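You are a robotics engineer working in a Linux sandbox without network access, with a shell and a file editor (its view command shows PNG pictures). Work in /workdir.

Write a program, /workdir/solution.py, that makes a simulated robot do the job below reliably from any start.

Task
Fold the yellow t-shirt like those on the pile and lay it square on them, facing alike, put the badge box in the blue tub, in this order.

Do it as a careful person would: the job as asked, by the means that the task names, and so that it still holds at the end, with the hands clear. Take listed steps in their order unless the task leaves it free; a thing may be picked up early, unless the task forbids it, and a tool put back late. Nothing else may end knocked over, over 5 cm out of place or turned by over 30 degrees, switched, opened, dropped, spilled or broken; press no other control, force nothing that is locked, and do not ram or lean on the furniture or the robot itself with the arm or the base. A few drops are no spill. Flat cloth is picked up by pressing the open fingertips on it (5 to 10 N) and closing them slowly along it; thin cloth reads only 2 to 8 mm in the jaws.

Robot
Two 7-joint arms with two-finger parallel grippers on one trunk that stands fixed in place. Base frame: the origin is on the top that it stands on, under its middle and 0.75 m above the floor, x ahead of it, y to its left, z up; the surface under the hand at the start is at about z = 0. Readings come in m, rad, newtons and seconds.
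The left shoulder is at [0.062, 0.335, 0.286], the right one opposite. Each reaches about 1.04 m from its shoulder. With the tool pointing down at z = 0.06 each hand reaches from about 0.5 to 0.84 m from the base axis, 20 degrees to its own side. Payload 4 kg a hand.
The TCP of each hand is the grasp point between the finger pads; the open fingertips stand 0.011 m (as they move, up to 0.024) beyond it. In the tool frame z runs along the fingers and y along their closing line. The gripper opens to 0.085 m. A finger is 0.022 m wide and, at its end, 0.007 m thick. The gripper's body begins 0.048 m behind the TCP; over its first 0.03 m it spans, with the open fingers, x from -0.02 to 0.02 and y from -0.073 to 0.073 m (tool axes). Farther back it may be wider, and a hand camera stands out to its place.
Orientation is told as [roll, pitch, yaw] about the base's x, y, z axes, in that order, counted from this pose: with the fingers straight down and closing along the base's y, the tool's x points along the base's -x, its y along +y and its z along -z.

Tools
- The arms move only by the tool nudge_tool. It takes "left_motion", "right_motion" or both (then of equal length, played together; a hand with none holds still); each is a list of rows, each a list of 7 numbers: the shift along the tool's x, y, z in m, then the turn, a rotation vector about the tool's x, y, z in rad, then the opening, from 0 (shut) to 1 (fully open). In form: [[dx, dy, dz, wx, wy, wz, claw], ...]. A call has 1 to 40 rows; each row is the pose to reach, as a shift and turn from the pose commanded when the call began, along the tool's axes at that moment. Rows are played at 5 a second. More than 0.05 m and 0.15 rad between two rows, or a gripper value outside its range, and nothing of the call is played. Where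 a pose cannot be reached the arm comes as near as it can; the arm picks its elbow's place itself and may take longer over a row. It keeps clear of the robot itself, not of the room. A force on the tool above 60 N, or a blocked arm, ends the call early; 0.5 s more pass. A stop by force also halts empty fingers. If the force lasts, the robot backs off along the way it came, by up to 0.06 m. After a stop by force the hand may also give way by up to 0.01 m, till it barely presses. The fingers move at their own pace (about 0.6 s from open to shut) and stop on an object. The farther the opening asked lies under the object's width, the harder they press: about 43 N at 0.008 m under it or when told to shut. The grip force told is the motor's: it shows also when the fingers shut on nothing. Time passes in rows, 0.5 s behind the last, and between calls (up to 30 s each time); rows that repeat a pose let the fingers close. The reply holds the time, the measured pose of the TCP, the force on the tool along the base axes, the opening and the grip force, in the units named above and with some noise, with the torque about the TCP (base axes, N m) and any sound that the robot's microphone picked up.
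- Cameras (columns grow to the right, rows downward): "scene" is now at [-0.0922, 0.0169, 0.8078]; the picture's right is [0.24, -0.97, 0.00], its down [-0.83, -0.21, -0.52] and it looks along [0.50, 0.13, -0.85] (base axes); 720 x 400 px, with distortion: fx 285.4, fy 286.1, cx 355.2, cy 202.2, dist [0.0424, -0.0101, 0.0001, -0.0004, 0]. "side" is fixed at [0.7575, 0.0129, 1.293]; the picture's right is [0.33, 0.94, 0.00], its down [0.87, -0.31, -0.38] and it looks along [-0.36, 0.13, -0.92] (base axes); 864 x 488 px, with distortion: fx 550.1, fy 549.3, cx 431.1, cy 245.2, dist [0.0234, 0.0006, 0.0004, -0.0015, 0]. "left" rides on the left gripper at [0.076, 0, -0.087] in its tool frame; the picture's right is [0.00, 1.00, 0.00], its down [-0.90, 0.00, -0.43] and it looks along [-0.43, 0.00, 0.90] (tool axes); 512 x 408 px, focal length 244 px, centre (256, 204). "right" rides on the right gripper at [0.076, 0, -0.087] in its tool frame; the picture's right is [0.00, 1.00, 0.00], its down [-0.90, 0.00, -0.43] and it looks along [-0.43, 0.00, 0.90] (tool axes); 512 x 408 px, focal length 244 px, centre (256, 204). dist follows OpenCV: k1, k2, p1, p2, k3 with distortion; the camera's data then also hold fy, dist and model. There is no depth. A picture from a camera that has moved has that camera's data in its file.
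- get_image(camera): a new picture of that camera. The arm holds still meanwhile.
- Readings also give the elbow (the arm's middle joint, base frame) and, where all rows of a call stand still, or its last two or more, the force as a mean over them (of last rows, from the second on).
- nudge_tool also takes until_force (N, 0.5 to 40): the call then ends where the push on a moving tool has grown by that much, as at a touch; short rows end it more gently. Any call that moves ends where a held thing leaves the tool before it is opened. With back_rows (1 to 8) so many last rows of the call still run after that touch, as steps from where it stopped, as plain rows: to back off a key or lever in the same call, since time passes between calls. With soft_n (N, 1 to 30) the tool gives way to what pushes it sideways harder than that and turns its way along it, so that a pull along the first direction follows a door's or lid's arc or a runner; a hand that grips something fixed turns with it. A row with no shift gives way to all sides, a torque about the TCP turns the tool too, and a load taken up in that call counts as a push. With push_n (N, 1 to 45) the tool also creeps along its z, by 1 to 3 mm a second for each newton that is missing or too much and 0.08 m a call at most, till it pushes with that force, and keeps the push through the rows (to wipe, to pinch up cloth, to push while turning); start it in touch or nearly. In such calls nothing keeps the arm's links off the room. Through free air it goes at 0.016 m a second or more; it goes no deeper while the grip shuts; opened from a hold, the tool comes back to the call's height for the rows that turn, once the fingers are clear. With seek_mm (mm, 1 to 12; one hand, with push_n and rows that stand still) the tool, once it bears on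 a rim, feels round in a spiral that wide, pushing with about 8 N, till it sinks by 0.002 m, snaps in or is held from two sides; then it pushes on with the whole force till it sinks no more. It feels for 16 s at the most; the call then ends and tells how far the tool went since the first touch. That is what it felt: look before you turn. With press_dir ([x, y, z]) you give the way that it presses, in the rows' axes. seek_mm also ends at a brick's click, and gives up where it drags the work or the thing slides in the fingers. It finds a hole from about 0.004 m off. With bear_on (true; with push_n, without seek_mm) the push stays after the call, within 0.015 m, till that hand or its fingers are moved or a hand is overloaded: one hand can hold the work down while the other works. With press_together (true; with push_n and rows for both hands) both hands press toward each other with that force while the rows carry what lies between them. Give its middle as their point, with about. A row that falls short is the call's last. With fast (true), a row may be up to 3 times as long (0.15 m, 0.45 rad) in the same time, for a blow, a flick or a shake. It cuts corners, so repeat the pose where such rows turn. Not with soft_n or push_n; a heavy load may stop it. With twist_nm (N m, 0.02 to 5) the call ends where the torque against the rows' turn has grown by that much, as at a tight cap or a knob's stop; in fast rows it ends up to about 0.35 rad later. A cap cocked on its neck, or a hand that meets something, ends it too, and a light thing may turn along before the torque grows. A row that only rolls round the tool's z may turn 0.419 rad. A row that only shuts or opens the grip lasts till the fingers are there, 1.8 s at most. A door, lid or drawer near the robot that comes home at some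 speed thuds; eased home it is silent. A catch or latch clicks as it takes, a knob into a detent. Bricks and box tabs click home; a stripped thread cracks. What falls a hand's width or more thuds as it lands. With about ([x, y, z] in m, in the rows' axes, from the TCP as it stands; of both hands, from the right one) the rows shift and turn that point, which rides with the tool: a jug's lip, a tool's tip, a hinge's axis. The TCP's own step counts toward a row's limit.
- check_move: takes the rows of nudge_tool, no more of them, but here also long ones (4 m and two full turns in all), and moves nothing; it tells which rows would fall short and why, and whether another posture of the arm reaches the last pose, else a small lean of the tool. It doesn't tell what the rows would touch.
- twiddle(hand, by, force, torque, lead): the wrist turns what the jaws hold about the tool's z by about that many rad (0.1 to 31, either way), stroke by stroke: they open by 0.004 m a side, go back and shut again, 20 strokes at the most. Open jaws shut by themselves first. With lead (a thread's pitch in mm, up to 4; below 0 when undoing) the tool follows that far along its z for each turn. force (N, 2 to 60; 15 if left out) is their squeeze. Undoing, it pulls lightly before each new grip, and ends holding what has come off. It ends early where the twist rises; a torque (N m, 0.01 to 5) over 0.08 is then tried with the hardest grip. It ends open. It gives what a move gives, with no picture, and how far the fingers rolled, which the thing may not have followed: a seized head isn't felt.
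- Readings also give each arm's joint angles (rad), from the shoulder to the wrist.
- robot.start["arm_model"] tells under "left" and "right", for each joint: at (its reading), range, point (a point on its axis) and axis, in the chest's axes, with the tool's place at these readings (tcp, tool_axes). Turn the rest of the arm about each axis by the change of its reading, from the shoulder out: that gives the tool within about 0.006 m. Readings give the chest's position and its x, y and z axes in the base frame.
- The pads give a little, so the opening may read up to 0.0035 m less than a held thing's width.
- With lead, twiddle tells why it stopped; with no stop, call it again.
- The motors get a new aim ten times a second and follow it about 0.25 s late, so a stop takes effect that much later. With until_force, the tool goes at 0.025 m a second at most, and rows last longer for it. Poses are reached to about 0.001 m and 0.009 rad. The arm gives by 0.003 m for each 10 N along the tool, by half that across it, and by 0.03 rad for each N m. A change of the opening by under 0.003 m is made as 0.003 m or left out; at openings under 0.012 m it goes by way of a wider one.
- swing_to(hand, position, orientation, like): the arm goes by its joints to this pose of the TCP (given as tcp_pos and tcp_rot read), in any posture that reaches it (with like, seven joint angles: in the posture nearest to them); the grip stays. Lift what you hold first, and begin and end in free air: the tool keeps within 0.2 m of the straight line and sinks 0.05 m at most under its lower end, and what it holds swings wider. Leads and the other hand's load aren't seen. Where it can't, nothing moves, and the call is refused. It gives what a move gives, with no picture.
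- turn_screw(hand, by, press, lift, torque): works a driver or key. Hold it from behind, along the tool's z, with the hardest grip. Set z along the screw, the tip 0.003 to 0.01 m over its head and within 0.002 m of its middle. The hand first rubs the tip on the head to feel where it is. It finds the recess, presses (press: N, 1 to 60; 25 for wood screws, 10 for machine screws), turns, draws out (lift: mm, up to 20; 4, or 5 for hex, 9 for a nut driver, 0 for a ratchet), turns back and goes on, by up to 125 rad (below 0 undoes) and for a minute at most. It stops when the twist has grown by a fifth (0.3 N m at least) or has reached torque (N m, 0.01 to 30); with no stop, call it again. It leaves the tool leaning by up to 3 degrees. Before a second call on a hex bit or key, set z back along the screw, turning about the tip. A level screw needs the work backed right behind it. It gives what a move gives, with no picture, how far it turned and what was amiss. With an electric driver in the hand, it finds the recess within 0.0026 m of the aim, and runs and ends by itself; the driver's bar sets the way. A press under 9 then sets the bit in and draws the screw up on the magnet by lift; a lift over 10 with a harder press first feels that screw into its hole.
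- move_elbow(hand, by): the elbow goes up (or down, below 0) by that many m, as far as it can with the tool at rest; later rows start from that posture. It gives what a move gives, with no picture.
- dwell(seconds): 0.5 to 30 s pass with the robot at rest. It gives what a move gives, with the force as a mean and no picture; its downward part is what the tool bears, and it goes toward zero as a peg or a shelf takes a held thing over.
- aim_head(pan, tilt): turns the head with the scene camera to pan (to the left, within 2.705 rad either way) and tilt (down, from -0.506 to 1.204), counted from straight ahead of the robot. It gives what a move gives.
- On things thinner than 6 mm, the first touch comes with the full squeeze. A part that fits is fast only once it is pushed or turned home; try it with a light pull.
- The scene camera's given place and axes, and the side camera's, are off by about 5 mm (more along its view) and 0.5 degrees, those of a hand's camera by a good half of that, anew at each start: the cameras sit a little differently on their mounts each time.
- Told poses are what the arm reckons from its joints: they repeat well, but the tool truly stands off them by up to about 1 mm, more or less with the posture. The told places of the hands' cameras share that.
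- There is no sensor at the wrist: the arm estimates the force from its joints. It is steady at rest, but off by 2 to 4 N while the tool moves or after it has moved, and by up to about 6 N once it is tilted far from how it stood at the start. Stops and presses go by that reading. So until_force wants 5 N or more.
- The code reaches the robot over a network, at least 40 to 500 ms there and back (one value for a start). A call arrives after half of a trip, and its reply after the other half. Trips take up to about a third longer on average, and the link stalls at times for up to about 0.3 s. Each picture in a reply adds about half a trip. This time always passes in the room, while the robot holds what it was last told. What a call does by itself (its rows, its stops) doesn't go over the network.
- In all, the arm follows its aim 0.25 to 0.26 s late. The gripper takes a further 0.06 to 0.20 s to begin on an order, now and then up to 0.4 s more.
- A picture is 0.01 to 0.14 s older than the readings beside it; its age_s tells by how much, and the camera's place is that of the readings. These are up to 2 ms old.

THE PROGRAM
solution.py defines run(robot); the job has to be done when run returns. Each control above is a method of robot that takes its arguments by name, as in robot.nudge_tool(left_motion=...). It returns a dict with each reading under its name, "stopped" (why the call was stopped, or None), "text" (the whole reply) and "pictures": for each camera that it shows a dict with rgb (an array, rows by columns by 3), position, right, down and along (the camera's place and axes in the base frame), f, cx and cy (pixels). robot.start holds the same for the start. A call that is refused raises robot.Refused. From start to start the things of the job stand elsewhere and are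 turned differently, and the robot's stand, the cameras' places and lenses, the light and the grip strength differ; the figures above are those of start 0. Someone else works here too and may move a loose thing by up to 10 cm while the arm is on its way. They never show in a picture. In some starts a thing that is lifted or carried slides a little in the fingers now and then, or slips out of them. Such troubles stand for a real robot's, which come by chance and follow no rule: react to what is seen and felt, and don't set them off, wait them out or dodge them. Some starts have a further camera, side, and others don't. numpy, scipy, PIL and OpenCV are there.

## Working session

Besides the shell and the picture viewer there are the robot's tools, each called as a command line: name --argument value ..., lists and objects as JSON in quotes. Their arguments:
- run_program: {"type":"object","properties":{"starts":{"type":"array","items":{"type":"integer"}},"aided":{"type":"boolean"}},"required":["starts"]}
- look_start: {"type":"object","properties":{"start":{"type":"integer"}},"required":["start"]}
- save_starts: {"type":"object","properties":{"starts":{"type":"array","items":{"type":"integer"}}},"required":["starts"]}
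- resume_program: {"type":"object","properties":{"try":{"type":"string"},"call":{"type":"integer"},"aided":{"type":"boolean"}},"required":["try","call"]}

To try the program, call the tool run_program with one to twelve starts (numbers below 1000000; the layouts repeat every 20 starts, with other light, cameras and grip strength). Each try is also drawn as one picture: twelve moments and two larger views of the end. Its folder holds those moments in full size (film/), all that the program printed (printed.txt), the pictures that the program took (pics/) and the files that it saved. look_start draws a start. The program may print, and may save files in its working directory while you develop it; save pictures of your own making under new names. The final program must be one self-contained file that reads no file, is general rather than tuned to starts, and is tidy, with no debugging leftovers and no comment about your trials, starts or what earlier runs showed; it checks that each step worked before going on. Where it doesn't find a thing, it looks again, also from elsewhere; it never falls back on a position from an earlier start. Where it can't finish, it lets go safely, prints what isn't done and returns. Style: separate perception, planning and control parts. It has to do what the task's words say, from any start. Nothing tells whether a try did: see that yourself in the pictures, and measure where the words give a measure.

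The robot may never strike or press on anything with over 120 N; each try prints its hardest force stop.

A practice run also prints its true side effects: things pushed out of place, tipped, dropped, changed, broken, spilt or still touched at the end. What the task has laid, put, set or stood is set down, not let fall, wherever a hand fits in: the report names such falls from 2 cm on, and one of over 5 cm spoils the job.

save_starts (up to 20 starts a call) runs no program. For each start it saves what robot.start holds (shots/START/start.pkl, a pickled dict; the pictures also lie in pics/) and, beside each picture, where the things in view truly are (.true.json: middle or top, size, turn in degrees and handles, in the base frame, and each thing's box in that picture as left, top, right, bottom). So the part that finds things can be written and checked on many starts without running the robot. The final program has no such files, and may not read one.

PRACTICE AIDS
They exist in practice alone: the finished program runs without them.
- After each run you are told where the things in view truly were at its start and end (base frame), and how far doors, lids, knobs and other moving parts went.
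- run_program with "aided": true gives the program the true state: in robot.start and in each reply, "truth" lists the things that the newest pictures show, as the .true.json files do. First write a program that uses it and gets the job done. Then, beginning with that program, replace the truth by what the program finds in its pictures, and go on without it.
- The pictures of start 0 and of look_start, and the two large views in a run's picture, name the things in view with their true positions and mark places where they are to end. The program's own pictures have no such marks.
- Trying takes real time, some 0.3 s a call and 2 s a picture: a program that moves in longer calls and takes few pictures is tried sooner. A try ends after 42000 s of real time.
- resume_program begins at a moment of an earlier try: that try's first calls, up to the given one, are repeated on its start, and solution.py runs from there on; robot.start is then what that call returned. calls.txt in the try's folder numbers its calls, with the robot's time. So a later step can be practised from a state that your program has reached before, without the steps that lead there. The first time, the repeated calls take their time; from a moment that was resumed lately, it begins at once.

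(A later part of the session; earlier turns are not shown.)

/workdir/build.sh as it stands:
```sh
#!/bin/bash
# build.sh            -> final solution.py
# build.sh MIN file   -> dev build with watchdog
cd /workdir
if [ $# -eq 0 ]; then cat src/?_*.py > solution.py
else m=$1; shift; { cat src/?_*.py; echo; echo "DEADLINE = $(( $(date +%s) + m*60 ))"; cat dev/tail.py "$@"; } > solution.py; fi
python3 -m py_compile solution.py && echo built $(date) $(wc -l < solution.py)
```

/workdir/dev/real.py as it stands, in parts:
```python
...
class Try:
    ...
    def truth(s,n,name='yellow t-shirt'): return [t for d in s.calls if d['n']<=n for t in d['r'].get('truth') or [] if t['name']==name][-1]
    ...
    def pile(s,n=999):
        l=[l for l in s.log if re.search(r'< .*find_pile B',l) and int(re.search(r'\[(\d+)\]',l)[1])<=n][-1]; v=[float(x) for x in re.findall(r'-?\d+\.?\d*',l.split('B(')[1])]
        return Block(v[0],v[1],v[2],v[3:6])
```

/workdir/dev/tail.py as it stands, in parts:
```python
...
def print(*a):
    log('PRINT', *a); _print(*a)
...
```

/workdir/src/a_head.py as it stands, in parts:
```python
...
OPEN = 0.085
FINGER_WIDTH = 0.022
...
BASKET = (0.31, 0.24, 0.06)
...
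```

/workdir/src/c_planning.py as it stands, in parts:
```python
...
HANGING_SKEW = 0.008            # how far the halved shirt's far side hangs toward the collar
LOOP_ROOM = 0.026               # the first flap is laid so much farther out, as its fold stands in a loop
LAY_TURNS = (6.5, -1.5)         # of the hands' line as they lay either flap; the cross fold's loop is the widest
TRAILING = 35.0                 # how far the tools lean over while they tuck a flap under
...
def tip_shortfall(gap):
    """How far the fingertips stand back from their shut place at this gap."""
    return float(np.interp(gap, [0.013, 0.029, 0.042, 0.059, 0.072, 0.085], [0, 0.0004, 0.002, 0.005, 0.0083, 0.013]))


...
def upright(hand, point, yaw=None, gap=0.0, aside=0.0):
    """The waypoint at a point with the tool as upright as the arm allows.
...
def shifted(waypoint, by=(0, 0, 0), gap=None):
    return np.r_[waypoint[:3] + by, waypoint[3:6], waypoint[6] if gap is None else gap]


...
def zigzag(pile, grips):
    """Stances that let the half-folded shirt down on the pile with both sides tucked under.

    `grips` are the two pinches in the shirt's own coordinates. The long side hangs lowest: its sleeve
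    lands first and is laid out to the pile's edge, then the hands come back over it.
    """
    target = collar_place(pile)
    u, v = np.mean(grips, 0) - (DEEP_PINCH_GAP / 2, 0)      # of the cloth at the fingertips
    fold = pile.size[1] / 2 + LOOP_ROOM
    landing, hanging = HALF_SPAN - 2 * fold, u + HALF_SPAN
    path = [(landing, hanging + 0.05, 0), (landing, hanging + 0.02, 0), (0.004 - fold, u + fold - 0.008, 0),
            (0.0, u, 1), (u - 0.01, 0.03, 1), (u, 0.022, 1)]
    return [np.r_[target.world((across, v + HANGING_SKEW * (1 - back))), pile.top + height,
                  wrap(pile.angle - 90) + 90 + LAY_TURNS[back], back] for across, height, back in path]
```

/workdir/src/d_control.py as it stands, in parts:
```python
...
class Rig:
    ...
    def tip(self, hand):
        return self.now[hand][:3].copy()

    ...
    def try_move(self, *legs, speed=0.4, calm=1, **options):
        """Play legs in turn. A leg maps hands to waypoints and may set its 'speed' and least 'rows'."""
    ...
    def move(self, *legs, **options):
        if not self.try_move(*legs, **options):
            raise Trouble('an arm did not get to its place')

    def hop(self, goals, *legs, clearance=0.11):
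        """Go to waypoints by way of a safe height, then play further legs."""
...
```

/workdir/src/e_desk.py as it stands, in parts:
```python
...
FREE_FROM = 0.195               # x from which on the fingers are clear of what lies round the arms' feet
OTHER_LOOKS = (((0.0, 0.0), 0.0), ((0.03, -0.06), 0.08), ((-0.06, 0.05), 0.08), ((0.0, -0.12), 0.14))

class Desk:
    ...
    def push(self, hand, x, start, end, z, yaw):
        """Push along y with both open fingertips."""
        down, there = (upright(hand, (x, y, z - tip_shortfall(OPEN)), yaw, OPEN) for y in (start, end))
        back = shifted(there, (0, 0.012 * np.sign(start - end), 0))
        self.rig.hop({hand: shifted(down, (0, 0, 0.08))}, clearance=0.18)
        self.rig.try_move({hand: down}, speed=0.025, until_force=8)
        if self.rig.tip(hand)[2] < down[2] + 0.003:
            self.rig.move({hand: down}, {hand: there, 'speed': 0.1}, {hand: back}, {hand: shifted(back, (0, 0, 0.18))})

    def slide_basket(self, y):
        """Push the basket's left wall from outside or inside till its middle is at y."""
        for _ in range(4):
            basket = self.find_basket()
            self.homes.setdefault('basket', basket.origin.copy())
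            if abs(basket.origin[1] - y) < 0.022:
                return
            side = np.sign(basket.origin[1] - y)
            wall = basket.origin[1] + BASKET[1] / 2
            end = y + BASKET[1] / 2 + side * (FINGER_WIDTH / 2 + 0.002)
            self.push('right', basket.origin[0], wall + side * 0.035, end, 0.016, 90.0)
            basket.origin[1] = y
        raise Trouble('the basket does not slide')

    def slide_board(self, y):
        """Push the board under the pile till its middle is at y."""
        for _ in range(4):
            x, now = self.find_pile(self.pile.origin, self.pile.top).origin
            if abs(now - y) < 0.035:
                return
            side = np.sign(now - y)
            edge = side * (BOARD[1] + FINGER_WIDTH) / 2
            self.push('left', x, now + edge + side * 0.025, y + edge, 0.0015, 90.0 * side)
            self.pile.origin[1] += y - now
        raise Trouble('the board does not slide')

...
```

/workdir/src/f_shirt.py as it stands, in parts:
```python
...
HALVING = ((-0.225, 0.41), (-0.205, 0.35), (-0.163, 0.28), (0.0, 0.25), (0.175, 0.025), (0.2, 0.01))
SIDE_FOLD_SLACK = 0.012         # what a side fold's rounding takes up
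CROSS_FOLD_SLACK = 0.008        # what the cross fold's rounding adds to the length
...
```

```bash
cd /workdir; ls keep/018* | head -30; sed -n 1,80p dev/real.py; cat dev/trace.py | head -80; cat dev/b4.py; cat dev/tail.py
```

```text
keep/018_start29:
calls.jsonl
calls.txt
film
film.png
ink.npy
log.txt
m031_print.png
m066_neck.png
m066_print.png
m093_print.png
m095_print.png
m121_print.png
pics
printed.txt
relief121.png
solution.py

keep/018_start30:
calls.jsonl
calls.txt
film
film.png
ink.npy
log.txt
m043_print.png
m068_neck.png
m068_print.png
m095_print.png
m097_print.png
"""offline access to real tries: views with limbs, states"""
import json,glob,re,os,sys,numpy as np,cv2
sys.path.insert(0,'/workdir/sim'); import mont
np.set_printoptions(precision=3,suppress=True,linewidth=220)
for _f in sorted(glob.glob('/workdir/src/?_*.py')): exec(compile(open(_f).read(),_f,'exec'))
class Try:
    def __init__(s,run,lane):
        s.dir=(glob.glob(f'/workdir/keep/{run}_*start{lane}') or glob.glob(f'/workdir/runs/{run}_*start{lane}'))[0]; s.lane=lane
        s.calls=[d for d in map(json.loads,open(s.dir+'/calls.jsonl')) if 'r' in d]; s.log=open(s.dir+'/log.txt').read().split('\n')
        s.files={}
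        for cam in('scene','left','right','side'):
            fs=[f for f in sorted(glob.glob(f'{s.dir}/pics/*_{cam}.png')) if not os.path.basename(f).startswith('000_')]
            for d,f in zip([d for d in s.calls if d['name']=='get_image' and d['kw']['camera']==cam],fs): s.files[d['n']]=(cam,f)
    def state(s,n): return [d['r'] for d in s.calls if d['n']<=n and 'left_tcp_pos' in d['r']][-1]
    def truth(s,n,name='yellow t-shirt'): return [t for d in s.calls if d['n']<=n for t in d['r'].get('truth') or [] if t['name']==name][-1]
    def marks(s,key): return [int(re.search(r'\[(\d+)\]',l)[1]) for l in s.log if re.search(key,l) and re.search(r'\[(\d+)\]',l)]
    def rig(s,n):
        r=Rig.__new__(Rig); r.state=s.state(n); return r
    def tip(s,n,h): return s.rig(n)._measured(h)[0]
    def last(s,n,cam): return max(k for k,(c,f) in s.files.items() if k<=n and c==cam)
    def view(s,n,cam=None):
        if cam: n=s.last(n,cam)
        cam,f=s.files[n]; p=json.load(open(f[:-3]+'json')); p['rgb']=cv2.imread(f)[...,::-1]; r=s.rig(n)
        return View(p,r._limbs(cam),r.gap(cam) if cam in HANDS else None)
    def pile(s,n=999):
        l=[l for l in s.log if re.search(r'< .*find_pile B',l) and int(re.search(r'\[(\d+)\]',l)[1])<=n][-1]; v=[float(x) for x in re.findall(r'-?\d+\.?\d*',l.split('B(')[1])]
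        return Block(v[0],v[1],v[2],v[3:6])
for _n in ('pick_up', 'pick_up_at', 'shake_out', 'hang_up', 'find_tip', 'take_tip', 'hand_over', 'take_corners', 'check_on_pile', 'look_closely'): trace(Folder, _n)
trace(Folder, 'pinch', ('left', 'right'))
for _n in ('lay_doubled', 'stretch', 'spread', 'fold_in_half', 'lay_on_pile'): trace(Folder, _n, ('side',))
for _n in ('survey', 'find_basket', 'find_pile', 'find_box', 'find_tray', 'find_tub', 'slide_basket', 'slide_board', 'slide_tray', 'put_box_in_tub'): trace(Desk, _n)
for _n in ('is_halved', 'hanging_tip', 'collar_grip', 'sleeve_grip', 'end_grips', 'fold_misfits', 'shoulder_spots', 'seam_spots'): trace(None, _n)
_carry = Rig.carry
def _c(self, hold, *st, **k):
    _carry(self, hold, *st, **k); log('   stance', hold.stance, round(hold.span, 3))
    if st[-1][2] > 0.2: PX.snap('side', *(['scene'] if st[-1][0] < .7 else []))
Rig.carry = _c
_pd = Folder.put_down
def _put_down(self):
    log('PUT DOWN'); PX.snap('scene', 'side'); _pd(self)
Folder.put_down = _put_down
_ns = Folder.next_step
def _nx(self):
    global RIG; RIG = self.rig
    save_state(self); log(f'> [{PX.n}] t={PX.t} next_step'); return _ns(self)
Folder.next_step = _nx
_sq = lies_square
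def _truth(): 
    t = PX.truth.get('yellow t-shirt') or {}
    return {k: t[k] for k in ('corners', 'neck', 'top_z', 'lies_open') if k in t}
def lies_square(relief, place, pile):
    t = collar_place(pile); m = PRINT_ZONE.mean(0); ok = _sq(relief, place, pile)
    log(f'  SQUARE [{PX.n}] offset', t.local(place.world(m)) - m, 'angle', round(wrap(place.angle - t.angle), 1),
        'edges', relief.edges().round(3).tolist(), 'strays', relief.strays(),
        'rise', np.percentile(relief.rise, (80, 95, 99.5)), ok, _truth())
    im = cv2.applyColorMap(np.uint8(np.clip((relief.rise + 0.02) / 0.09, 0, 1) * 255), cv2.COLORMAP_JET) * relief.cloth[..., None].astype(np.uint8)
    box = np.array([(-pile.size[1] / 2, 0), (pile.size[1] / 2, pile.size[0])]); c = np.rint((box - (-0.2, -0.05)) / CELL).astype(int)
    cv2.rectangle(im, tuple(map(int, c[0, ::-1])), tuple(map(int, c[1, ::-1])), (255, 255, 255)); cv2.imwrite(f'relief{PX.n:03d}.png', im)
    PX.snap('side', 'scene')
    log(f'  LAID [{PX.n}] 0 {LOOP_ROOM} {LAY_TURNS[0]}')
    return ok
_ih = is_halved
def is_halved(cloth, place, pile):
    ok = _ih(cloth, place, pile); length = pile.size[0]; m = fold_misfits(cloth, place, length)
    chest = place.world(grid((-0.15, 0.055), (0.15, length - 0.03), 0.01)); cover = (cloth.distance(chest) < 0).mean()
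    log('  HALVED', ok, m, 'angle', round(place.angle, 1), 'cover', round(cover, 3), 'neckline', round(abs(cloth.distance(place.world(top_edge(np.linspace(-0.13, 0.13, 27))))).max(), 3))
    return ok
trace(Rig, 'tauten')
trace(Cloth, 'find_hem'); trace(Cloth, 'find_fold'); trace(None, 'lies_square'); trace(Rig, 'turn_level')
def dev_run(robot):
    _run(robot); PX.snap('side', 'scene'); log(f'FINAL [{PX.n}]', _truth())


# ======================================================================== DEV ONLY
import json as _json, os as _os, time as _time, traceback as _tb, pickle as _pickle
np.set_printoptions(precision=3, suppress=True, linewidth=200)
_LOG = open('log.txt', 'w'); _J = open('calls.jsonl', 'w')
try: LANE = int(_os.getcwd().rsplit('start', 1)[1].split('_')[0])
except Exception: LANE = 0
_print = print
def log(*a):
    _LOG.write(' '.join(map(str, a)) + '\n'); _LOG.flush()
def print(*a):
    log('PRINT', *a); _print(*a)
class Stop(BaseException): pass
class Proxy:
    def __init__(s, robot):
        s.r = robot; s.start = robot.start; s.Refused = robot.Refused; s.n = 0; s.t = robot.start.get('t', 0); s.side = 'side' in robot.start.get('pictures', {}) or _os.path.exists('pics/000_side.png')
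        s.truth = {}; s.deadline = DEADLINE; s.note('start', {}, {k: v for k, v in robot.start.items() if k != 'arm_model'})
    def note(s, name, kw, r):
        _J.write(_json.dumps({'n': s.n, 'name': name, 'kw': kw, 'r': {k: v for k, v in r.items() if k != 'pictures'}}, default=lambda o: np.asarray(o).tolist()) + '\n'); _J.flush()
        for t in r.get('truth') or []: s.truth[t['name']] = t
    def __getattr__(s, name):
        def call(**kw):
            if _time.time() > s.deadline: raise Stop()
            t = _time.time()
            try: r = getattr(s.r, name)(**kw)
            except s.Refused as e:
                log(f'   REFUSED {name} {e}'); _J.write(_json.dumps({'n': s.n, 'name': name, 'kw': kw, 'refused': str(e)}, default=lambda o: np.asarray(o).tolist()) + '\n'); raise
            s.n += 1; s.note(name, kw, r); hands = [h for h in HANDS if h + '_motion' in kw or kw.get('hand') == h]
            opt = {k: v for k, v in kw.items() if k in ('fast', 'push_n', 'until_force', 'camera')}
            rows = len(kw[hands[0] + '_motion']) if name == 'nudge_tool' else ''
            dt = r.get('t', s.t) - s.t; s.t = r.get('t', s.t)
            log(f"   [{s.n}] {name} {rows} {opt or ''} t={s.t} dt={dt:.1f} real={_time.time() - t:.0f} {_time.strftime('%H:%M')}", ('STOP ' + r['stopped'][:150]) if r.get('stopped') else '')
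            for h in hands:
                log(f"        {h[0]} {np.array(r[h + '_tcp_pos'])} F{np.array(r[h + '_force'])} w={r[h + '_width']} g={r[h + '_grip_force']} q{np.round(r[h + '_joint angles'], 1)}")
            extra = [l for l in r.get('text', '').split('\n') if l and not l.startswith(('t:', 'left_', 'right_', 'chest', 'head pan', 'left joints', 'right joints', 'stopped')) and name != 'get_image']
            if extra: log('        TEXT', ' | '.join(extra)[:400])
            return r
        return call
    def snap(s, *cams):
        for c in cams:
            if c != 'side' or s.side: s.get_image(camera=c)
def brief(x):
    if isinstance(x, Block): return f'B({x.origin} {x.angle:.0f} {x.size})'
    if isinstance(x, Place): return f'P({x.origin} {x.angle:.0f})'
    if isinstance(x, (tuple, list)): return '(' + ','.join(map(brief, x)) + ')'
    if isinstance(x, float): return f'{x:.3f}'
    return str(x) if isinstance(x, (str, int, np.ndarray, type(None), np.bool_)) else ''
PX = None
def trace(owner, name, after=()):
    fn = getattr(owner, name) if owner else globals()[name]
    def w(*a, **k):
        if owner in (Folder, Desk): log(f'> [{PX.n}] {name}')
        try: r = fn(*a, **k)
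        except Trouble as e:
            log(f'< [{PX.n}] t={PX.t} {name} TROUBLE {e}'); raise
        log(f'< [{PX.n}] t={PX.t} {name} {brief(r)}')
        PX.snap(*after)
        return r
    setattr(owner, name, w) if owner else globals().__setitem__(name, w)
def _wrapfind(name, attr):
    fn = getattr(Cloth, name)
    def f(self, *a):
        pl = fn(self, *a); m = getattr(self, attr, 9)
        im = np.dstack([self.mask * 200, self.ink * 255, ~self.seen * 100]).astype(np.uint8)
        if pl: cv2.polylines(im, [np.rint(((pl.world(np.vstack([top_edge(np.linspace(-.374, .374, 60)), [(.235, .25), (.235, .365), (-.235, .365), (-.235, .25)]])) - TABLE[0]) / CELL)[:, ::-1]).astype(np.int32)], True, (0, 255, 255))
        im = im[::-1, ::-1].copy(); cv2.putText(im, f'{LANE}:{PX.n} {name[5:]} {m:.4f}', (4, 350), 0, .8, (0, 255, 0), 2); cv2.imwrite(f'm{PX.n:03d}_{name[5:]}.png', im)
        log(f'  {name} {m:.4f} {brief(pl)} area {self.area:.3f}')
        return pl
    setattr(Cloth, name, f)
_wrapfind('find_neck', 'neck_misfit'); _wrapfind('find_print', 'print_misfit')
def save_state(folder):
    log(f'STATE {PX.n} ' + repr(_pickle.dumps(({k: (v if not isinstance(v, Block) else ('B', *v.origin, v.angle, tuple(v.size), v.foot)) for k, v in folder.desk.__dict__.items() if k not in ('rig', 'ink')}, folder.rig.now, folder.tried)).hex()))
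    np.save('ink.npy', folder.desk.ink)
_run = run
def run(robot):
    global PX
    PX = Proxy(robot); log('LANE', LANE, _time.ctime())
    try: dev_run(PX)
    except Stop: log('STOPPED', _time.ctime())
    except Exception: log(_tb.format_exc())
    log('END', PX.t, _time.ctime())
```

```bash
cd /workdir; grep -n "STOP" keep/018_start*/log.txt | grep -v "until_force" | head -20; n=$(grep -n "STOP" keep/018_start30/log.txt | grep -v until_force | head -1 | cut -d: -f1); sed -n "$((n-25)),$((n+25))p" keep/018_start30/log.txt | cut -c1-260
```

```text
keep/018_start30/log.txt:360:   [136] nudge_tool 23 {'fast': True} t=315.9 dt=3.6 real=53 04:11 STOP stopped in row 14 (left hand): the force on the tool passed its limit at 60 N (the readings are from after the stop); the commanded pose is now the me
keep/018_start30/log.txt:652:STOPPED Sat Jan  2 04:52:32 2027
keep/018_start32/log.txt:367:   [141] nudge_tool 12 {'fast': True} t=322.7 dt=2.3 real=4 04:03 STOP stopped in row 8 (left hand): the held thing left the tool; the commanded pose is now the measured one
keep/018_start33/log.txt:665:STOPPED Sat Jan  2 04:52:05 2027
keep/018_start36/log.txt:562:   [209] nudge_tool 23 {'fast': True} t=386.0 dt=3.0 real=52 04:39 STOP stopped in row 11 (right hand): the held thing left the tool; the commanded pose is now the measured one
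keep/018_start36/log.txt:678:STOPPED Sat Jan  2 04:51:14 2027
keep/018_start37/log.txt:686:STOPPED Sat Jan  2 04:51:38 2027
   [126] nudge_tool 5 {'fast': True} t=282.7 dt=6.1 real=3 03:59 
        l [0.419 0.599 0.424] F[-0.4  0.1 -0.9] w=0.0851 g=0.0 q[-1.1  0.4 -0.7  1.1  0.3  1.8 -0.2]
> [126] pinch
   [127] nudge_tool 11 {'fast': True} t=286.2 dt=3.5 real=21 04:00 
        r [0.27  0.323 0.075] F[ 0.4 -1.8  6. ] w=0.0455 g=0.7 q[ 1.2  1.2 -0.2  0.7  0.2  1.3 -1.3]
   [128] nudge_tool 5 {'push_n': 8.0} t=294.1 dt=7.9 real=300 04:05 
        r [0.27  0.324 0.077] F[1.3 0.1 8. ] w=0.0076 g=5.3 q[ 1.2  1.1 -0.2  0.7  0.2  1.3 -1.3]
< [128] t=294.1 pinch None
   [129] get_image  {'camera': 'left'} t=294.1 dt=0.0 real=14 04:05 
   [130] get_image  {'camera': 'right'} t=294.1 dt=0.0 real=17 04:05 
< [130] t=294.1 pick_up_at right
> [130] lay_doubled
> [130] hang_up
   [131] nudge_tool 23 {'fast': True} t=301.0 dt=6.9 real=111 04:07 
        r [ 0.589 -0.098  0.959] F[-0.5 -1.1 -1.9] w=0.0043 g=34.2 q[-0.1  0.2 -0.2  0.6 -0.9  0.9  0.7]
> [131] slide_board
> [131] find_pile
   [132] nudge_tool 5 {'fast': True} t=303.0 dt=2.0 real=32 04:08 
        l [0.379 0.443 0.425] F[-0.2  1.  -1.1] w=0.0851 g=0.2 q[-0.6  0.1 -0.3  1.4  0.   1.7 -1.3]
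   [133] get_image  {'camera': 'left'} t=303.0 dt=0.0 real=8 04:08 
< [133] t=303.0 find_pile B([0.378 0.412] 1 [0.362 0.286 0.045])
   [134] nudge_tool 14 {'fast': True} t=308.2 dt=5.2 real=83 04:09 
        l [0.379 0.217 0.093] F[-0.3 -0.4  0.9] w=0.0851 g=0.0 q[-0.2  0.5 -0.7  2.1  0.5  0.6  0.7]
   [135] nudge_tool 16 {'until_force': 8} t=312.3 dt=4.1 real=57 04:10 
        l [0.379 0.217 0.013] F[ 0.3 -0.8  1.1] w=0.0851 g=0.1 q[ 0.   0.7 -0.4  2.2  0.7  0.4  0.5]
   [136] nudge_tool 23 {'fast': True} t=315.9 dt=3.6 real=53 04:11 STOP stopped in row 14 (left hand): the force on the tool passed its limit at 60 N (the readings are from after the stop); the commanded pose is now the me
        l [0.379 0.419 0.013] F[ 0.2 -0.4 -0.1] w=0.0851 g=0.1 q[-0.6  0.7 -0.5  2.2  0.9  0.4  1. ]
        TEXT stops so far: 1, the hardest at 60 N
< [136] t=315.9 slide_board TROUBLE an arm did not get to its place
< [136] t=315.9 hang_up TROUBLE an arm did not get to its place
< [136] t=315.9 lay_doubled TROUBLE an arm did not get to its place
< [136] t=315.9 shake_out TROUBLE an arm did not get to its place
< [136] t=315.9 check_on_pile TROUBLE an arm did not get to its place
PRINT Trying again: an arm did not get to its place.
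PUT DOWN
   [137] get_image  {'camera': 'scene'} t=315.9 dt=0.0 real=8 04:11 
   [138] get_image  {'camera': 'side'} t=315.9 dt=0.0 real=12 04:11 
   [139] nudge_tool 5  t=320.0 dt=4.1 real=43 04:12 
        l [0.378 0.417 0.123] F[ 1.6  0.7 -0.5] w=0.0851 g=0.0 q[-0.9  0.5 -0.8  2.1  0.5  0.7  1.3]
        TEXT stops so far: 1, the hardest at 60 N
   [140] nudge_tool 8 {'fast': True} t=323.5 dt=3.5 real=56 04:13 
        l [0.418 0.45  0.374] F[-0.5 -0.6  0.7] w=0.0851 g=0.0 q[-0.5  0.2 -0.2  1.5  0.   1.5 -0. ]
        TEXT stops so far: 1, the hardest at 60 N
   [141] nudge_tool 15 {'fast': True} t=328.0 dt=4.5 real=67 04:14 
        r [ 0.448 -0.018  0.075] F[0.8 0.1 0.4] w=0.0043 g=34.3 q[ 0.6  0.7 -0.1  1.6  0.1  0.8 -0.1]
        TEXT stops so far: 1, the hardest at 60 N
   [142] nudge_tool 5  t=331.1 dt=3.1 real=50 04:15 
        l [0.418 0.45  0.374] F[-0.4 -0.6  0.8] w=0.0851 g=0.1 q[-0.5  0.2 -0.2  1.5  0.   1.5 -0. ]
        r [ 0.448 -0.018  0.185] F[ 2.4 -1.   1.4] w=0.0392 g=0.1 q[ 0.6  0.6 -0.2  1.5  0.1  1.1 -0.1]
        TEXT stops so far: 1, the hardest at 60 N
STATE 142 '800495a3040000000000007d94288c0470696c6594288c0142948c166e756d70792e5f636f72652e6d756c74696172726179948c067363616c61729493948c056e756d7079948c0564747970659493948c02663894898887945294284b038c013c944e4e4e4affffffff4affffffff4b007494624308000000409334d
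```

```bash
cd /workdir; grep -nE "< .*(find_pile|find_tub|find_tray|find_box)" keep/018_start30/log.txt | cut -c1-200; cd dev; python3 - <<'E'
from real import *
t=Try('018',30)
names={x['name'] for d in t.calls for x in d['r'].get('truth') or []}
for n in sorted(names):
    for k in (0,133,140,160):
        try:
            x=t.truth(k,n); print(k,n,{a:b for a,b in x.items() if a in('middle','top','size','turn')})
        except Exception: pass
E
```

```text
15:< [7] t=21.8 find_tub B([0.665 0.681] 89 [0.15  0.11  0.035])
23:< [11] t=26.4 find_box B([0.631 0.455] -54 [0.075 0.05  0.03 ])
28:< [13] t=28.3 find_tray B([0.631 0.458] -58 [0.105 0.085 0.009])
33:< [15] t=31.5 find_pile B([0.378 0.731] 0 [0.366 0.288 0.04 ])
42:< [19] t=41.0 find_pile B([0.378 0.732] 0 [0.362 0.284 0.045])
50:< [22] t=45.3 find_tray B([0.63  0.457] -58 [0.105 0.085 0.009])
55:< [24] t=48.1 find_box B([0.631 0.456] -54 [0.075 0.05  0.03 ])
71:< [32] t=64.0 find_tray B([0.66  0.517] -54 [0.105 0.085 0.009])
268:< [99] t=221.9 find_pile B([0.38  0.733] 1 [0.362 0.285 0.045])
279:< [104] t=236.6 find_pile B([0.379 0.413] 1 [0.362 0.286 0.045])
355:< [133] t=303.0 find_pile B([0.378 0.412] 1 [0.362 0.286 0.045])
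431:< [158] t=366.5 find_pile B([0.381 0.558] 0 [0.36  0.206 0.045])
446:< [163] t=384.8 find_pile B([0.38  0.728] 0 [0.362 0.284 0.045])
0 badge box {'size': [0.075, 0.05, 0.03]}
133 badge box {'size': [0.075, 0.05, 0.03]}
140 badge box {'size': [0.075, 0.05, 0.03]}
160 badge box {'size': [0.075, 0.05, 0.03]}
133 blue lead {}
140 blue lead {}
160 blue lead {}
0 blue plug {'size': [0.014, 0.014, 0.07]}
133 blue plug {'size': [0.014, 0.014, 0.07]}
140 blue plug {'size': [0.014, 0.014, 0.07]}
160 blue plug {'size': [0.014, 0.014, 0.07]}
0 blue tub {'size': [0.15, 0.11, 0.035]}
133 blue tub {'size': [0.15, 0.11, 0.035]}
140 blue tub {'size': [0.15, 0.11, 0.035]}
160 blue tub {'size': [0.15, 0.11, 0.035]}
133 certificate pouch {'size': [0.11, 0.16, 0.001]}
140 certificate pouch {'size': [0.11, 0.16, 0.001]}
160 certificate pouch {'size': [0.11, 0.16, 0.001]}
0 fair tub {'top': [0.665, 0.683, 0.004], 'size': [0.144, 0.104]}
133 fair tub {'top': [0.665, 0.683, 0.004], 'size': [0.144, 0.104]}
140 fair tub {'top': [0.665, 0.683, 0.004], 'size': [0.144, 0.104]}
160 fair tub {'top': [0.665, 0.683, 0.004], 'size': [0.144, 0.104]}
0 folded yellow t-shirt {'size': [0.286, 0.372, 0.02]}
133 folded yellow t-shirt {'size': [0.286, 0.372, 0.02]}
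140 folded yellow t-shirt {'size': [0.286, 0.372, 0.02]}
160 folded yellow t-shirt {'size': [0.286, 0.372, 0.02]}
133 green lead {}
140 green lead {}
160 green lead {}
133 green plug {'size': [0.014, 0.014, 0.07]}
140 green plug {'size': [0.014, 0.014, 0.07]}
160 green plug {'size': [0.014, 0.014, 0.07]}
133 grey lead {}
140 grey lead {}
160 grey lead {}
133 grey plug {'size': [0.014, 0.014, 0.07]}
140 grey plug {'size': [0.014, 0.014, 0.07]}
160 grey plug {'size': [0.014, 0.014, 0.07]}
0 helper tray {'size': [0.105, 0.085, 0.009]}
133 helper tray {'size': [0.105, 0.085, 0.009]}
140 helper tray {'size': [0.105, 0.085, 0.009]}
160 helper tray {'size': [0.105, 0.085, 0.009]}
133 lead tray {'size': [0.52, 0.215, 0.009]}
140 lead tray {'size': [0.52, 0.215, 0.009]}
160 lead tray {'size': [0.52, 0.215, 0.009]}
133 red plug {'size': [0.014, 0.014, 0.07]}
140 red plug {'size': [0.014, 0.014, 0.07]}
160 red plug {'size': [0.014, 0.014, 0.07]}
0 shirt basket {'size': [0.24, 0.31, 0.06]}
133 shirt basket {'size': [0.24, 0.31, 0.06]}
140 shirt basket {'size': [0.24, 0.31, 0.06]}
160 shirt basket {'size': [0.24, 0.31, 0.06]}
0 shirt board {'size': [0.32, 0.39, 0.006]}
133 shirt board {'size': [0.32, 0.39, 0.006]}
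140 shirt board {'size': [0.32, 0.39, 0.006]}
160 shirt board {'size': [0.32, 0.39, 0.006]}
133 white lead {}
140 white lead {}
160 white lead {}
133 white plug {'size': [0.014, 0.014, 0.07]}
140 white plug {'size': [0.014, 0.014, 0.07]}
160 white plug {'size': [0.014, 0.014, 0.07]}
133 yellow lead {}
140 yellow lead {}
160 yellow lead {}
0 yellow plug {'size': [0.014, 0.014, 0.07]}
133 yellow plug {'size': [0.014, 0.014, 0.07]}
140 yellow plug {'size': [0.014, 0.014, 0.07]}
160 yellow plug {'size': [0.014, 0.014, 0.07]}
0 yellow t-shirt {}
133 yellow t-shirt {}
140 yellow t-shirt {}
160 yellow t-shirt {}
```

```bash
cd /workdir; for l in keep/018_start*; do echo $l; grep -A2 "push_n" $l/log.txt | grep -oE "(nudge_tool [0-9]+|dt=[0-9.]+|w=[0-9.]+ g=[0-9.]+|^ +[lr] \[[^]]*\])" | tr -s ' ' | tr '\n' ' ' | sed 's/nudge_tool/\n  /g'; echo; done | cut -c1-200 | head -120
```

```text
keep/018_start29

   5 dt=7.9  l [0.59 0.171 0.027] w=0.0061 g=4.1  r [ 0.371 -0.139 0.027] w=0.0067 g=4.9 
   5 dt=7.4  l [0.374 0.266 0.027] w=0.0071 g=3.5  r [ 0.366 -0.156 0.026] w=0.008 g=3.6 
   6 dt=7.8  l [0.64 0.206 0.03 ] w=0.008 g=12.3  r [ 0.632 -0.047 0.028] w=0.008 g=11.0 
keep/018_start30

   5 dt=8.2  l [0.561 0.149 0.026] w=0.0056 g=4.9  r [ 0.329 -0.15 0.027] w=0.0076 g=4.8 
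   5 dt=7.8  l [0.367 0.274 0.027] w=0.0076 g=4.2  r [ 0.377 -0.147 0.027] w=0.0036 g=30.5 
   6 dt=5.0  l [0.65 0.204 0.029] w=0.0072 g=26.0  r [ 0.635 -0.039 0.029] w=0.0065 g=28.0 
   5 dt=7.9  r [0.27 0.324 0.077] w=0.0076 g=5.3 
   5 dt=8.0  r [ 0.466 -0.076 0.027] w=0.0056 g=4.2 
keep/018_start32

   5 dt=7.9  l [0.565 0.14 0.026] w=0.0059 g=4.1  r [ 0.327 -0.156 0.027] w=0.0059 g=4.7 
   5 dt=3.5  l [0.387 0.251 0.027] w=0.0037 g=32.4  r [ 0.378 -0.152 0.026] w=0.0041 g=38.6 
   6 dt=8.9  l [0.637 0.205 0.028] w=0.0059 g=17.5  r [ 0.635 -0.04 0.029] w=0.0081 g=13.7 
keep/018_start33

   5 dt=7.5  l [0.57 0.141 0.026] w=0.0084 g=4.2  r [ 0.323 -0.15 0.027] w=0.0031 g=27.7 
   5 dt=7.4  l [0.366 0.265 0.026] w=0.0084 g=4.3  r [ 0.36 -0.153 0.027] w=0.0077 g=3.1 
   6 dt=3.2  l [0.643 0.198 0.029] w=0.0077 g=21.1  r [ 0.635 -0.053 0.029] w=0.0077 g=20.7 
   5 dt=7.4  r [0.255 0.336 0.074] w=0.0065 g=7.1 
   5 dt=7.4  l [0.595 0.13 0.027] w=0.0079 g=5.3  r [ 0.344 -0.159 0.027] w=0.0084 g=3.4 
   5 dt=7.4  l [0.379 0.266 0.026] w=0.0072 g=2.9  r [ 0.373 -0.156 0.027] w=0.0031 g=21.9 
   6 dt=3.4  l [0.642 0.202 0.029] w=0.0077 g=22.2  r [ 0.638 -0.042 0.029] w=0.0072 g=23.7 
   5 dt=7.4  r [0.257 0.341 0.072] w=0.0043 g=6.7 
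keep/018_start34

   5 dt=3.1  l [0.241 0.525 0.027] w=0.0021 g=38.9  r [ 0.282 -0.211 0.028] w=0.0031 g=44.8 
   5 dt=7.6  l [0.622 0.129 0.026] w=0.0036 g=38.3  r [ 0.371 -0.153 0.027] w=0.006 g=6.2 
   5 dt=2.9  l [0.387 0.237 0.028] w=0.0047 g=41.1  r [ 0.39 -0.152 0.026] w=0.0031 g=40.8 
   6 dt=8.1  l [0.624 0.209 0.028] w=0.006 g=22.9  r [ 0.627 -0.035 0.029] w=0.0075 g=16.4 
keep/018_start35

   5 dt=3.7  l [0.219 0.527 0.027] w=0.0032 g=34.3  r [ 0.29 -0.207 0.028] w=0.0036 g=38.0 
   5 dt=12.1  l [0.625 0.123 0.026] w=0.0068 g=4.1  r [ 0.372 -0.155 0.026] w=0.0032 g=37.8 
   5 dt=7.7  l [0.376 0.236 0.029] w=0.0072 g=3.9  r [ 0.365 -0.159 0.026] w=0.0032 g=27.9 
   6 dt=8.2  l [0.635 0.204 0.028] w=0.0079 g=12.4  r [ 0.624 -0.045 0.029] w=0.0083 g=11.3 
keep/018_start36

   5 dt=2.5  r [ 0.231 -0.208 0.032] w=0.0052 g=21.4 
   5 dt=7.6  r [ 0.503 -0.019 0.027] w=0.0056 g=2.9 
   5 dt=8.0  l [0.222 0.526 0.026] w=0.0032 g=30.5  r [ 0.374 -0.198 0.027] w=0.0075 g=3.9 
   5 dt=7.8  l [0.622 0.116 0.027] w=0.0068 g=4.3  r [ 0.359 -0.158 0.027] w=0.004 g=9.3 
   5 dt=3.3  l [0.378 0.261 0.027] w=0.0032 g=21.7  r [ 0.387 -0.166 0.027] w=0.0036 g=27.1 
   6 dt=8.4  l [0.639 0.199 0.029] w=0.0081 g=6.7  r [ 0.628 -0.037 0.028] w=0.0085 g=7.1 
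   5 dt=7.4  r [0.245 0.338 0.072] w=0.0048 g=5.6 
   5 dt=3.5  r [0.238 0.324 0.083] w=0.0072 g=23.0 
keep/018_start37

   5 dt=3.5  l [0.221 0.526 0.027] w=0.0035 g=22.6  r [ 0.283 -0.205 0.029] w=0.0046 g=22.7 
   5 dt=11.9  l [0.24 0.52 0.025] w=0.0035 g=22.8  r [ 0.245 -0.202 0.03 ] w=0.0073 g=10.4 
   5 dt=7.3  r [ 0.236 -0.205 0.029] w=0.0073 g=6.9 
   5 dt=7.7  l [0.224 0.532 0.025] w=0.0028 g=23.2  r [ 0.26 -0.203 0.028] w=0.0063 g=3.0 
   5 dt=7.7  l [0.621 0.115 0.027] w=0.008 g=4.5  r [ 0.36 -0.163 0.026] w=0.0053 g=5.7 
   5 dt=7.7  l [0.385 0.255 0.029] w=0.0084 g=3.0  r [ 0.378 -0.146 0.026] w=0.008 g=3.5 
   6 dt=9.0  l [0.635 0.213 0.026] w=0.008 g=3.4  r [ 0.633 -0.026 0.029] w=0.0073 g=20.6 
   5 dt=7.5  r [0.241 0.333 0.072] w=0.0073 g=2.6 
   5 dt=3.1  l [0.233 0.523 0.027] w=0.0049 g=22.3  r [ 0.454 -0.135 0.029] w=0.0056 g=14.2 
keep/018_start41

   5 dt=7.6  l [0.595 0.205 0.027] w=0.0084 g=3.9  r [ 0.381 -0.106 0.026] w=0.008 g=3.3 
   5 dt=7.7  l [0.378 0.257 0.026] w=0.0035 g=20.7  r [ 0.363 -0.162 0.026] w=0.0084 g=3.6 
   6 dt=8.3  l [0.637 0.198 0.029] w=0.008 g=10.5  r [ 0.632 -0.045 0.028] w=0.0063 g=25.7 
keep/018_start42

   5 dt=7.6  l [0.585 0.16 0.026] w=0.0083 g=5.0  r [ 0.356 -0.141 0.026] w=0.0077 g=2.8 
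   5 dt=7.3  l [0.38 0.273 0.026] w=0.0044 g=4.4  r [ 0.378 -0.145 0.027] w=0.0044 g=17.3 
   6 dt=9.3  l [0.644 0.198 0.028] w=0.0088 g=4.9  r [ 0.64 -0.057 0.029] w=0.0071 g=24.3 
keep/018_start44

   5 dt=8.0  l [0.222 0.531 0.027] w=0.0041 g=31.2  r [ 0.268 -0.166 0.029] w=0.0064 g=7.2 
   5 dt=7.6  l [0.62 0.139 0.026] w=0.0072 g=5.2  r [ 0.369 -0.151 0.026] w=0.0072 g=4.7 
   5 dt=7.5  l [0.375 0.277 0.026] w=0.0032 g=26.2  r [ 0.387 -0.15 0.026] w=0.0064 g=6.0 
   6 dt=8.4  l [0.658 0.207 0.028] w=0.0075 g=7.7  r [ 0.65 -0.036 0.028] w=0.0084 g=9.5 
keep/018_start47

   5 dt=7.3  l [0.276 0.526 0.026] w=0.0044 g=21.0  r [ 0.239 -0.186 0.028] w=0.0068 g=8.6 
   5 dt=7.8  l [0.611 0.134 0.026] w=0.008 g=3.2  r [ 0.358 -0.149 0.027] w=0.0051 g=4.9 
   5 dt=7.3  l [0.386 0.261 0.027] w=0.008 g=3.0  r [ 0.385 -0.145 0.026] w=0.0047 g=4.1 
   6 dt=8.7  l [0.643 0.204 0.028] w=0.0068 g=21.1  r [ 0.636 -0.041 0.029] w=0.0087 g=7.6 
```

```bash
cd /workdir; python3 - <<'E'
import re
def sub(f,a,b):
    s=open(f).read(); assert s.count(a)==1,(f,a,s.count(a)); open(f,'w').write(s.replace(a,b))
sub('src/c_planning.py',"LOOP_ROOM = 0.026 ","LOOP_ROOM = 0.023 ")
sub('src/c_planning.py',"LAY_TURNS = (6.5","OVERRUN = 0.008                 # how far the hands go past their cloth's place, as they lean and let go\nLAY_TURNS = (6.5")
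sub('src/c_planning.py',"(0.0, u, 1), (u - 0.01, 0.03, 1), (u, 0.022, 1)]","(0.0, u, 1), (u + OVERRUN - 0.01, 0.03, 1), (u + OVERRUN, 0.022, 1)]")
sub('src/f_shirt.py',"SIDE_FOLD_SLACK = 0.012 ","SIDE_FOLD_SLACK = 0.005 ")
sub('src/e_desk.py','''        """Push along y with both open fingertips."""
        down, there = (upright(hand, (x, y, z - tip_shortfall(OPEN)), yaw, OPEN) for y in (start, end))
        back = shifted(there, (0, 0.012 * np.sign(start - end), 0))
        self.rig.hop({hand: shifted(down, (0, 0, 0.08))}, clearance=0.18)
        self.rig.try_move({hand: down}, speed=0.025, until_force=8)
        if self.rig.tip(hand)[2] < down[2] + 0.003:
            self.rig.move({hand: down}, {hand: there, 'speed': 0.1}, {hand: back}, {hand: shifted(back, (0, 0, 0.18))})
''','''        """Push along y with both open fingertips, no farther than it goes easily; give the y that they get to."""
        rig = self.rig
        down, there = (upright(hand, (x, y, z - tip_shortfall(OPEN)), yaw, OPEN) for y in (start, end))
        rig.hop({hand: shifted(down, (0, 0, 0.08))}, clearance=0.18)
        rig.try_move({hand: down}, speed=0.025, until_force=8)
        if rig.tip(hand)[2] < down[2] + 0.003:
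            rig.try_move({hand: down}, {hand: there}, speed=0.1, until_force=SLIDING_FORCE)
        reached, back = rig.tip(hand)[1], shifted(rig.now[hand], (0, 0.012 * np.sign(start - end), 0))
        rig.move({hand: back}, {hand: shifted(back, (0, 0, 0.18))})
        return reached
''')
sub('src/e_desk.py','''            wall = basket.origin[1] + BASKET[1] / 2
            end = y + BASKET[1] / 2 + side * (FINGER_WIDTH / 2 + 0.002)
            self.push('right', basket.origin[0], wall + side * 0.035, end, 0.016, 90.0)
            basket.origin[1] = y
''','''            x, now = basket.origin
            wall = BASKET[1] / 2 + side * (FINGER_WIDTH / 2 + 0.002)
            basket.origin[1] = self.push('right', x, now + wall + side * 0.022, y + wall, 0.016, 90.0) - wall
''')
sub('src/e_desk.py','''            self.push('left', x, now + edge + side * 0.025, y + edge, 0.0015, 90.0 * side)
            self.pile.origin[1] += y - now
''','''            self.pile.origin[1] = self.push('left', x, now + edge + side * 0.025, y + edge, 0.0015, 90.0 * side) - edge
''')
sub('src/e_desk.py',"OTHER_LOOKS = (","SLIDING_FORCE = 25.0            # N; what takes more is stuck\nOTHER_LOOKS = (")
E
diff -r old/v16 src; cat sim/devtest2.py | head -40; ls sim
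```

```text
diff -r old/v16/c_planning.py src/c_planning.py
13c13,14
< LOOP_ROOM = 0.026               # the first flap is laid so much farther out, as its fold stands in a loop
---
> LOOP_ROOM = 0.023               # the first flap is laid so much farther out, as its fold stands in a loop
> OVERRUN = 0.008                 # how far the hands go past their cloth's place, as they lean and let go
252c253
<             (0.0, u, 1), (u - 0.01, 0.03, 1), (u, 0.022, 1)]
---
>             (0.0, u, 1), (u + OVERRUN - 0.01, 0.03, 1), (u + OVERRUN, 0.022, 1)]
diff -r old/v16/e_desk.py src/e_desk.py
8a9
> SLIDING_FORCE = 25.0            # N; what takes more is stuck
83c84,85
<         """Push along y with both open fingertips."""
---
>         """Push along y with both open fingertips, no farther than it goes easily; give the y that they get to."""
>         rig = self.rig
85,89c87,93
<         back = shifted(there, (0, 0.012 * np.sign(start - end), 0))
<         self.rig.hop({hand: shifted(down, (0, 0, 0.08))}, clearance=0.18)
<         self.rig.try_move({hand: down}, speed=0.025, until_force=8)
<         if self.rig.tip(hand)[2] < down[2] + 0.003:
<             self.rig.move({hand: down}, {hand: there, 'speed': 0.1}, {hand: back}, {hand: shifted(back, (0, 0, 0.18))})
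---
>         rig.hop({hand: shifted(down, (0, 0, 0.08))}, clearance=0.18)
>         rig.try_move({hand: down}, speed=0.025, until_force=8)
>         if rig.tip(hand)[2] < down[2] + 0.003:
>             rig.try_move({hand: down}, {hand: there}, speed=0.1, until_force=SLIDING_FORCE)
>         reached, back = rig.tip(hand)[1], shifted(rig.now[hand], (0, 0.012 * np.sign(start - end), 0))
>         rig.move({hand: back}, {hand: shifted(back, (0, 0, 0.18))})
>         return reached
99,102c103,105
<             wall = basket.origin[1] + BASKET[1] / 2
<             end = y + BASKET[1] / 2 + side * (FINGER_WIDTH / 2 + 0.002)
<             self.push('right', basket.origin[0], wall + side * 0.035, end, 0.016, 90.0)
<             basket.origin[1] = y
---
>             x, now = basket.origin
>             wall = BASKET[1] / 2 + side * (FINGER_WIDTH / 2 + 0.002)
>             basket.origin[1] = self.push('right', x, now + wall + side * 0.022, y + wall, 0.016, 90.0) - wall
113,114c116
<             self.push('left', x, now + edge + side * 0.025, y + edge, 0.0015, 90.0 * side)
<             self.pile.origin[1] += y - now
---
>             self.pile.origin[1] = self.push('left', x, now + edge + side * 0.025, y + edge, 0.0015, 90.0 * side) - edge
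diff -r old/v16/f_shirt.py src/f_shirt.py
16c16
< SIDE_FOLD_SLACK = 0.012         # what a side fold's rounding takes up
---
> SIDE_FOLD_SLACK = 0.005         # what a side fold's rounding takes up
"""run the dev build in the stand-in, with the shirt put into the halved state before each fold step that needs it"""
import os,sys,shutil
os.environ['OMP_NUM_THREADS']=os.environ['OPENBLAS_NUM_THREADS']='1'
from world import *
cv2.setNumThreads(1)
n=int(sys.argv[1]); out=f'/workdir/sim/o/000_start{n}'; shutil.rmtree(out,ignore_errors=True); os.makedirs(out); os.chdir(out)
R=Robot(n,out=out,**{'lb':.016,'comp':.03,**eval('dict('+','.join(sys.argv[2:])+')')})
g={'__name__':'sol'}; exec(compile(open('/workdir/solution.py').read(),'solution.py','exec'),g)
def halved(o=(.48,-.19),ang=0,fold=.365,skew=0):
    r=.008; u,v=-C.UV[:,0],C.UV[:,1]; s=v-(fold-r)-skew*u; a=np.clip(s/r,0,np.pi)
    V=np.where(s>0,fold-r+skew*u+r*np.sin(a)-np.maximum(s-np.pi*r,0),v); z=r*(1+np.cos(a))
    C.POS[:,:2]=g['Place'](*o,ang).world(np.c_[u,V]); C.POS[:,2]=.002+z; C.DV[:]=0; R.quiet=0; R.idle(1.5)
F=g['Folder']; _ft=F.take_tip
def _take_tip(self,holder):
    R.rehang(holder); R.idle(.4); return _ft(self,holder)
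F.take_tip=_take_tip
_ld=F.lay_doubled
def ld(self,*a): _ld(self,*a); halved()
F.lay_doubled=ld
_fo=F.fold
def fo(self): halved(); _fo(self)
F.fold=fo
_sq=g['_sq']; g['_sq']=lambda *a:(_sq(*a),True)[1]
g['run'](R); print({k:(np.round(T.c-T.c0,3).tolist()) for k,T in R.th.items()},'sim',round(R.t),'awake',round(R.awake),R.warnings[:10])
a.txt
a12.txt
a17.txt
b.txt
ck.sh
cl.py
cl2.py
cloth.py
devtest.py
devtest2.py
devtest3.py
go.py
heaps
jit.py
kin.py
lab.py
lab2.py
mont.py
o
old_a_head.py
old_c_control.py
render.py
strip.py
strip2.py
t0.py
tops.py
two.sh
v.png
v1.png
v2.png
world.py
x0.py
x1.py
x2.py
x2b.py
x3.py
x4.py
x5.py
x6.py
y1.py
y2.py
y3.py
z1.py
z2.py
z3.py
z4.py
z5.py
z6.py
z7.py
```

```bash
cd /workdir; sed -n 52,72p src/f_shirt.py; ./build.sh 100000 dev/trace.py dev/b4.py; cd sim; nproc; (for n in 3 10; do timeout 560 python3 devtest2.py $n > o/t$n.txt 2>&1 & done; wait); tail -n 3 o/t3.txt o/t10.txt; grep -E "PRINT|SQUARE|TROUBLE|Traceback|^END|STOP|find_pile B|find_basket B" o/000_start3/log.txt o/000_start10/log.txt | cut -c1-260
```

```text
    def release(self, *hands):
        """Open the fingers; near the table, draw them out along their length."""
        loose = {hand: shifted(self.rig.now[hand], gap=min(self.rig.gap(hand) + 0.035, OPEN)) for hand in hands}
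        lifted = {hand: shifted(there, -0.11 * (there[2] < 0.2) * tool_axes(*there[3:6])[:, 2]) for hand, there in loose.items()}
        self.rig.try_move(loose, {'rows': 1}, lifted, speed=0.25)

    def put_down(self):
        """Lower whatever the hands hold to the table's middle and let go of it."""
        hands = [hand for hand in HANDS if self.rig.holds_cloth(hand)]
        if hands:
            spots = {hand: (0.45, -0.02 + 0.12 * SIDE[hand] * (len(hands) - 1)) for hand in hands}
            high = max(0.4 if len(hands) > 1 else 0.65, *(self.rig.tip(hand)[2] for hand in hands))
            for hand in set(HANDS) - set(hands):
                self.release(hand)
                self.rig.try_move({hand: upright(hand, (0.42, 0.45 * SIDE[hand], 0.35), gap=OPEN)})
            self.rig.try_move(*({hand: upright(hand, (*spots[hand], z)) for hand in hands} for z in (high, 0.05)))
        self.release(*HANDS)

    # ---------------------------------------------------------------- looking

built Sat Jan 2 05:01:50 UTC 2027 1746
2
==> o/t3.txt <==
!! [87] t=192.8 hand touches basket 17
The badge box is in the tub, and the shirt is on the pile.
{'basket': [0.0, 0.001, 0.0], 'board': [0.0, -0.006, 0.0], 'pile': [0.0, -0.006, 0.0], 'box': [0.044, 0.21, 0.0], 'tub': [0.0, 0.0, 0.0], 'tray': [0.006, 0.004, 0.0]} sim 239 awake 66 ['!! [37] t=58.6 hand touches basket 13', '!! [56] t=114.4 press left 33', '!! [86] t=181.0 hand touches basket 17', '!! [87] t=192.8 hand touches basket 17']

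==> o/t10.txt <==
!! [115] t=229.0 hand touches box 3
The badge box is in the tub, and the shirt is on the pile.
{'basket': [0.0, -0.001, 0.0], 'board': [0.0, -0.001, 0.0], 'pile': [0.0, -0.001, 0.0], 'box': [0.032, 0.224, 0.0], 'tub': [0.0, 0.0, 0.0], 'tray': [0.001, 0.009, 0.0]} sim 245 awake 65 ['!! [28] t=41.6 hand touches box 3', '!! [37] t=59.4 hand touches basket 13', '!! [38] t=71.4 hand touches basket 14', '!! [56] t=115.5 press left 33', '!! [90] t=185.2 hand touches basket 17', '!! [115] t=229.0 hand touches box 3']
o/000_start3/log.txt:< [15] t=24.9 find_pile B([0.384 0.724] 1 [0.377 0.296 0.04 ])
o/000_start3/log.txt:   [17] nudge_tool 14 {'until_force': 6} t=29.8 dt=2.5 real=0 05:01 STOP force
o/000_start3/log.txt:< [19] t=32.0 find_pile B([0.384 0.725] 1 [0.373 0.293 0.045])
o/000_start3/log.txt:< [34] t=50.5 find_basket B([ 0.405 -0.096] 4 [0.31 0.24 0.06])
o/000_start3/log.txt:< [40] t=73.4 find_basket B([ 0.405 -0.372] 4 [0.31 0.24 0.06])
o/000_start3/log.txt:< [48] t=83.4 find_pile B([0.384 0.725] 1 [0.374 0.293 0.045])
o/000_start3/log.txt:< [54] t=110.1 find_pile B([0.39  0.327] 1 [0.374 0.295 0.045])
o/000_start3/log.txt:  SQUARE [71] offset [-0.014  0.004] angle 2.2 edges [[-0.028, -0.015, 0.004], [-0.058, 0.019, 0.025], [-0.02, -0.006, -0.006]] strays [0.007 0.029 0.006 0.006] rise [0.017 0.031 0.051] True {}
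o/000_start3/log.txt:< [75] t=142.1 find_pile B([0.393 0.334] 0 [0.364 0.332 0.067])
o/000_start3/log.txt:< [81] t=172.0 find_pile B([0.386 0.725] 0 [0.362 0.332 0.067])
o/000_start3/log.txt:< [83] t=173.1 find_basket B([ 0.405 -0.372] 4 [0.31 0.24 0.06])
o/000_start3/log.txt:< [89] t=195.9 find_basket B([ 0.405 -0.096] 4 [0.31 0.24 0.06])
o/000_start3/log.txt:   [113] nudge_tool 13 {'until_force': 6} t=231.2 dt=3.3 real=0 05:02 STOP force
o/000_start3/log.txt:PRINT The badge box is in the tub, and the shirt is on the pile.
o/000_start3/log.txt:END 238.7 Sat Jan  2 05:02:20 2027
o/000_start10/log.txt:< [15] t=24.9 find_pile B([0.378 0.728] 1 [0.374 0.295 0.04 ])
o/000_start10/log.txt:   [17] nudge_tool 14 {'until_force': 6} t=29.8 dt=2.5 real=0 05:01 STOP force
o/000_start10/log.txt:< [19] t=32.0 find_pile B([0.378 0.729] 1 [0.37  0.292 0.045])
o/000_start10/log.txt:< [34] t=51.3 find_basket B([ 0.402 -0.093] 4 [0.31 0.24 0.06])
o/000_start10/log.txt:< [40] t=74.5 find_basket B([ 0.402 -0.375] 4 [0.31 0.24 0.06])
o/000_start10/log.txt:< [48] t=84.6 find_pile B([0.378 0.728] 1 [0.37  0.291 0.045])
o/000_start10/log.txt:< [54] t=111.2 find_pile B([0.378 0.341] 1 [0.37  0.291 0.045])
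o/000_start10/log.txt:  SQUARE [71] offset [0.016 0.014] angle -0.7 edges [[-0.011, 0.022, 0.026], [-0.013, 0.0, 0.004], [-0.008, -0.004, -0.002]] strays [0.036 0.006 0.006 0.006] rise [0.017 0.031 0.043] True {}
o/000_start10/log.txt:< [77] t=144.4 find_pile B([0.38 0.33] 1 [0.36  0.319 0.067])
o/000_start10/log.txt:< [85] t=176.0 find_pile B([0.379 0.717] 1 [0.359 0.321 0.067])
o/000_start10/log.txt:< [87] t=177.2 find_basket B([ 0.402 -0.375] 4 [0.31 0.24 0.06])
o/000_start10/log.txt:< [93] t=200.4 find_basket B([ 0.402 -0.093] 4 [0.31 0.24 0.06])
o/000_start10/log.txt:   [117] nudge_tool 13 {'until_force': 6} t=236.9 dt=3.3 real=0 05:02 STOP force
o/000_start10/log.txt:PRINT The badge box is in the tub, and the shirt is on the pile.
o/000_start10/log.txt:END 244.4 Sat Jan  2 05:02:21 2027
```

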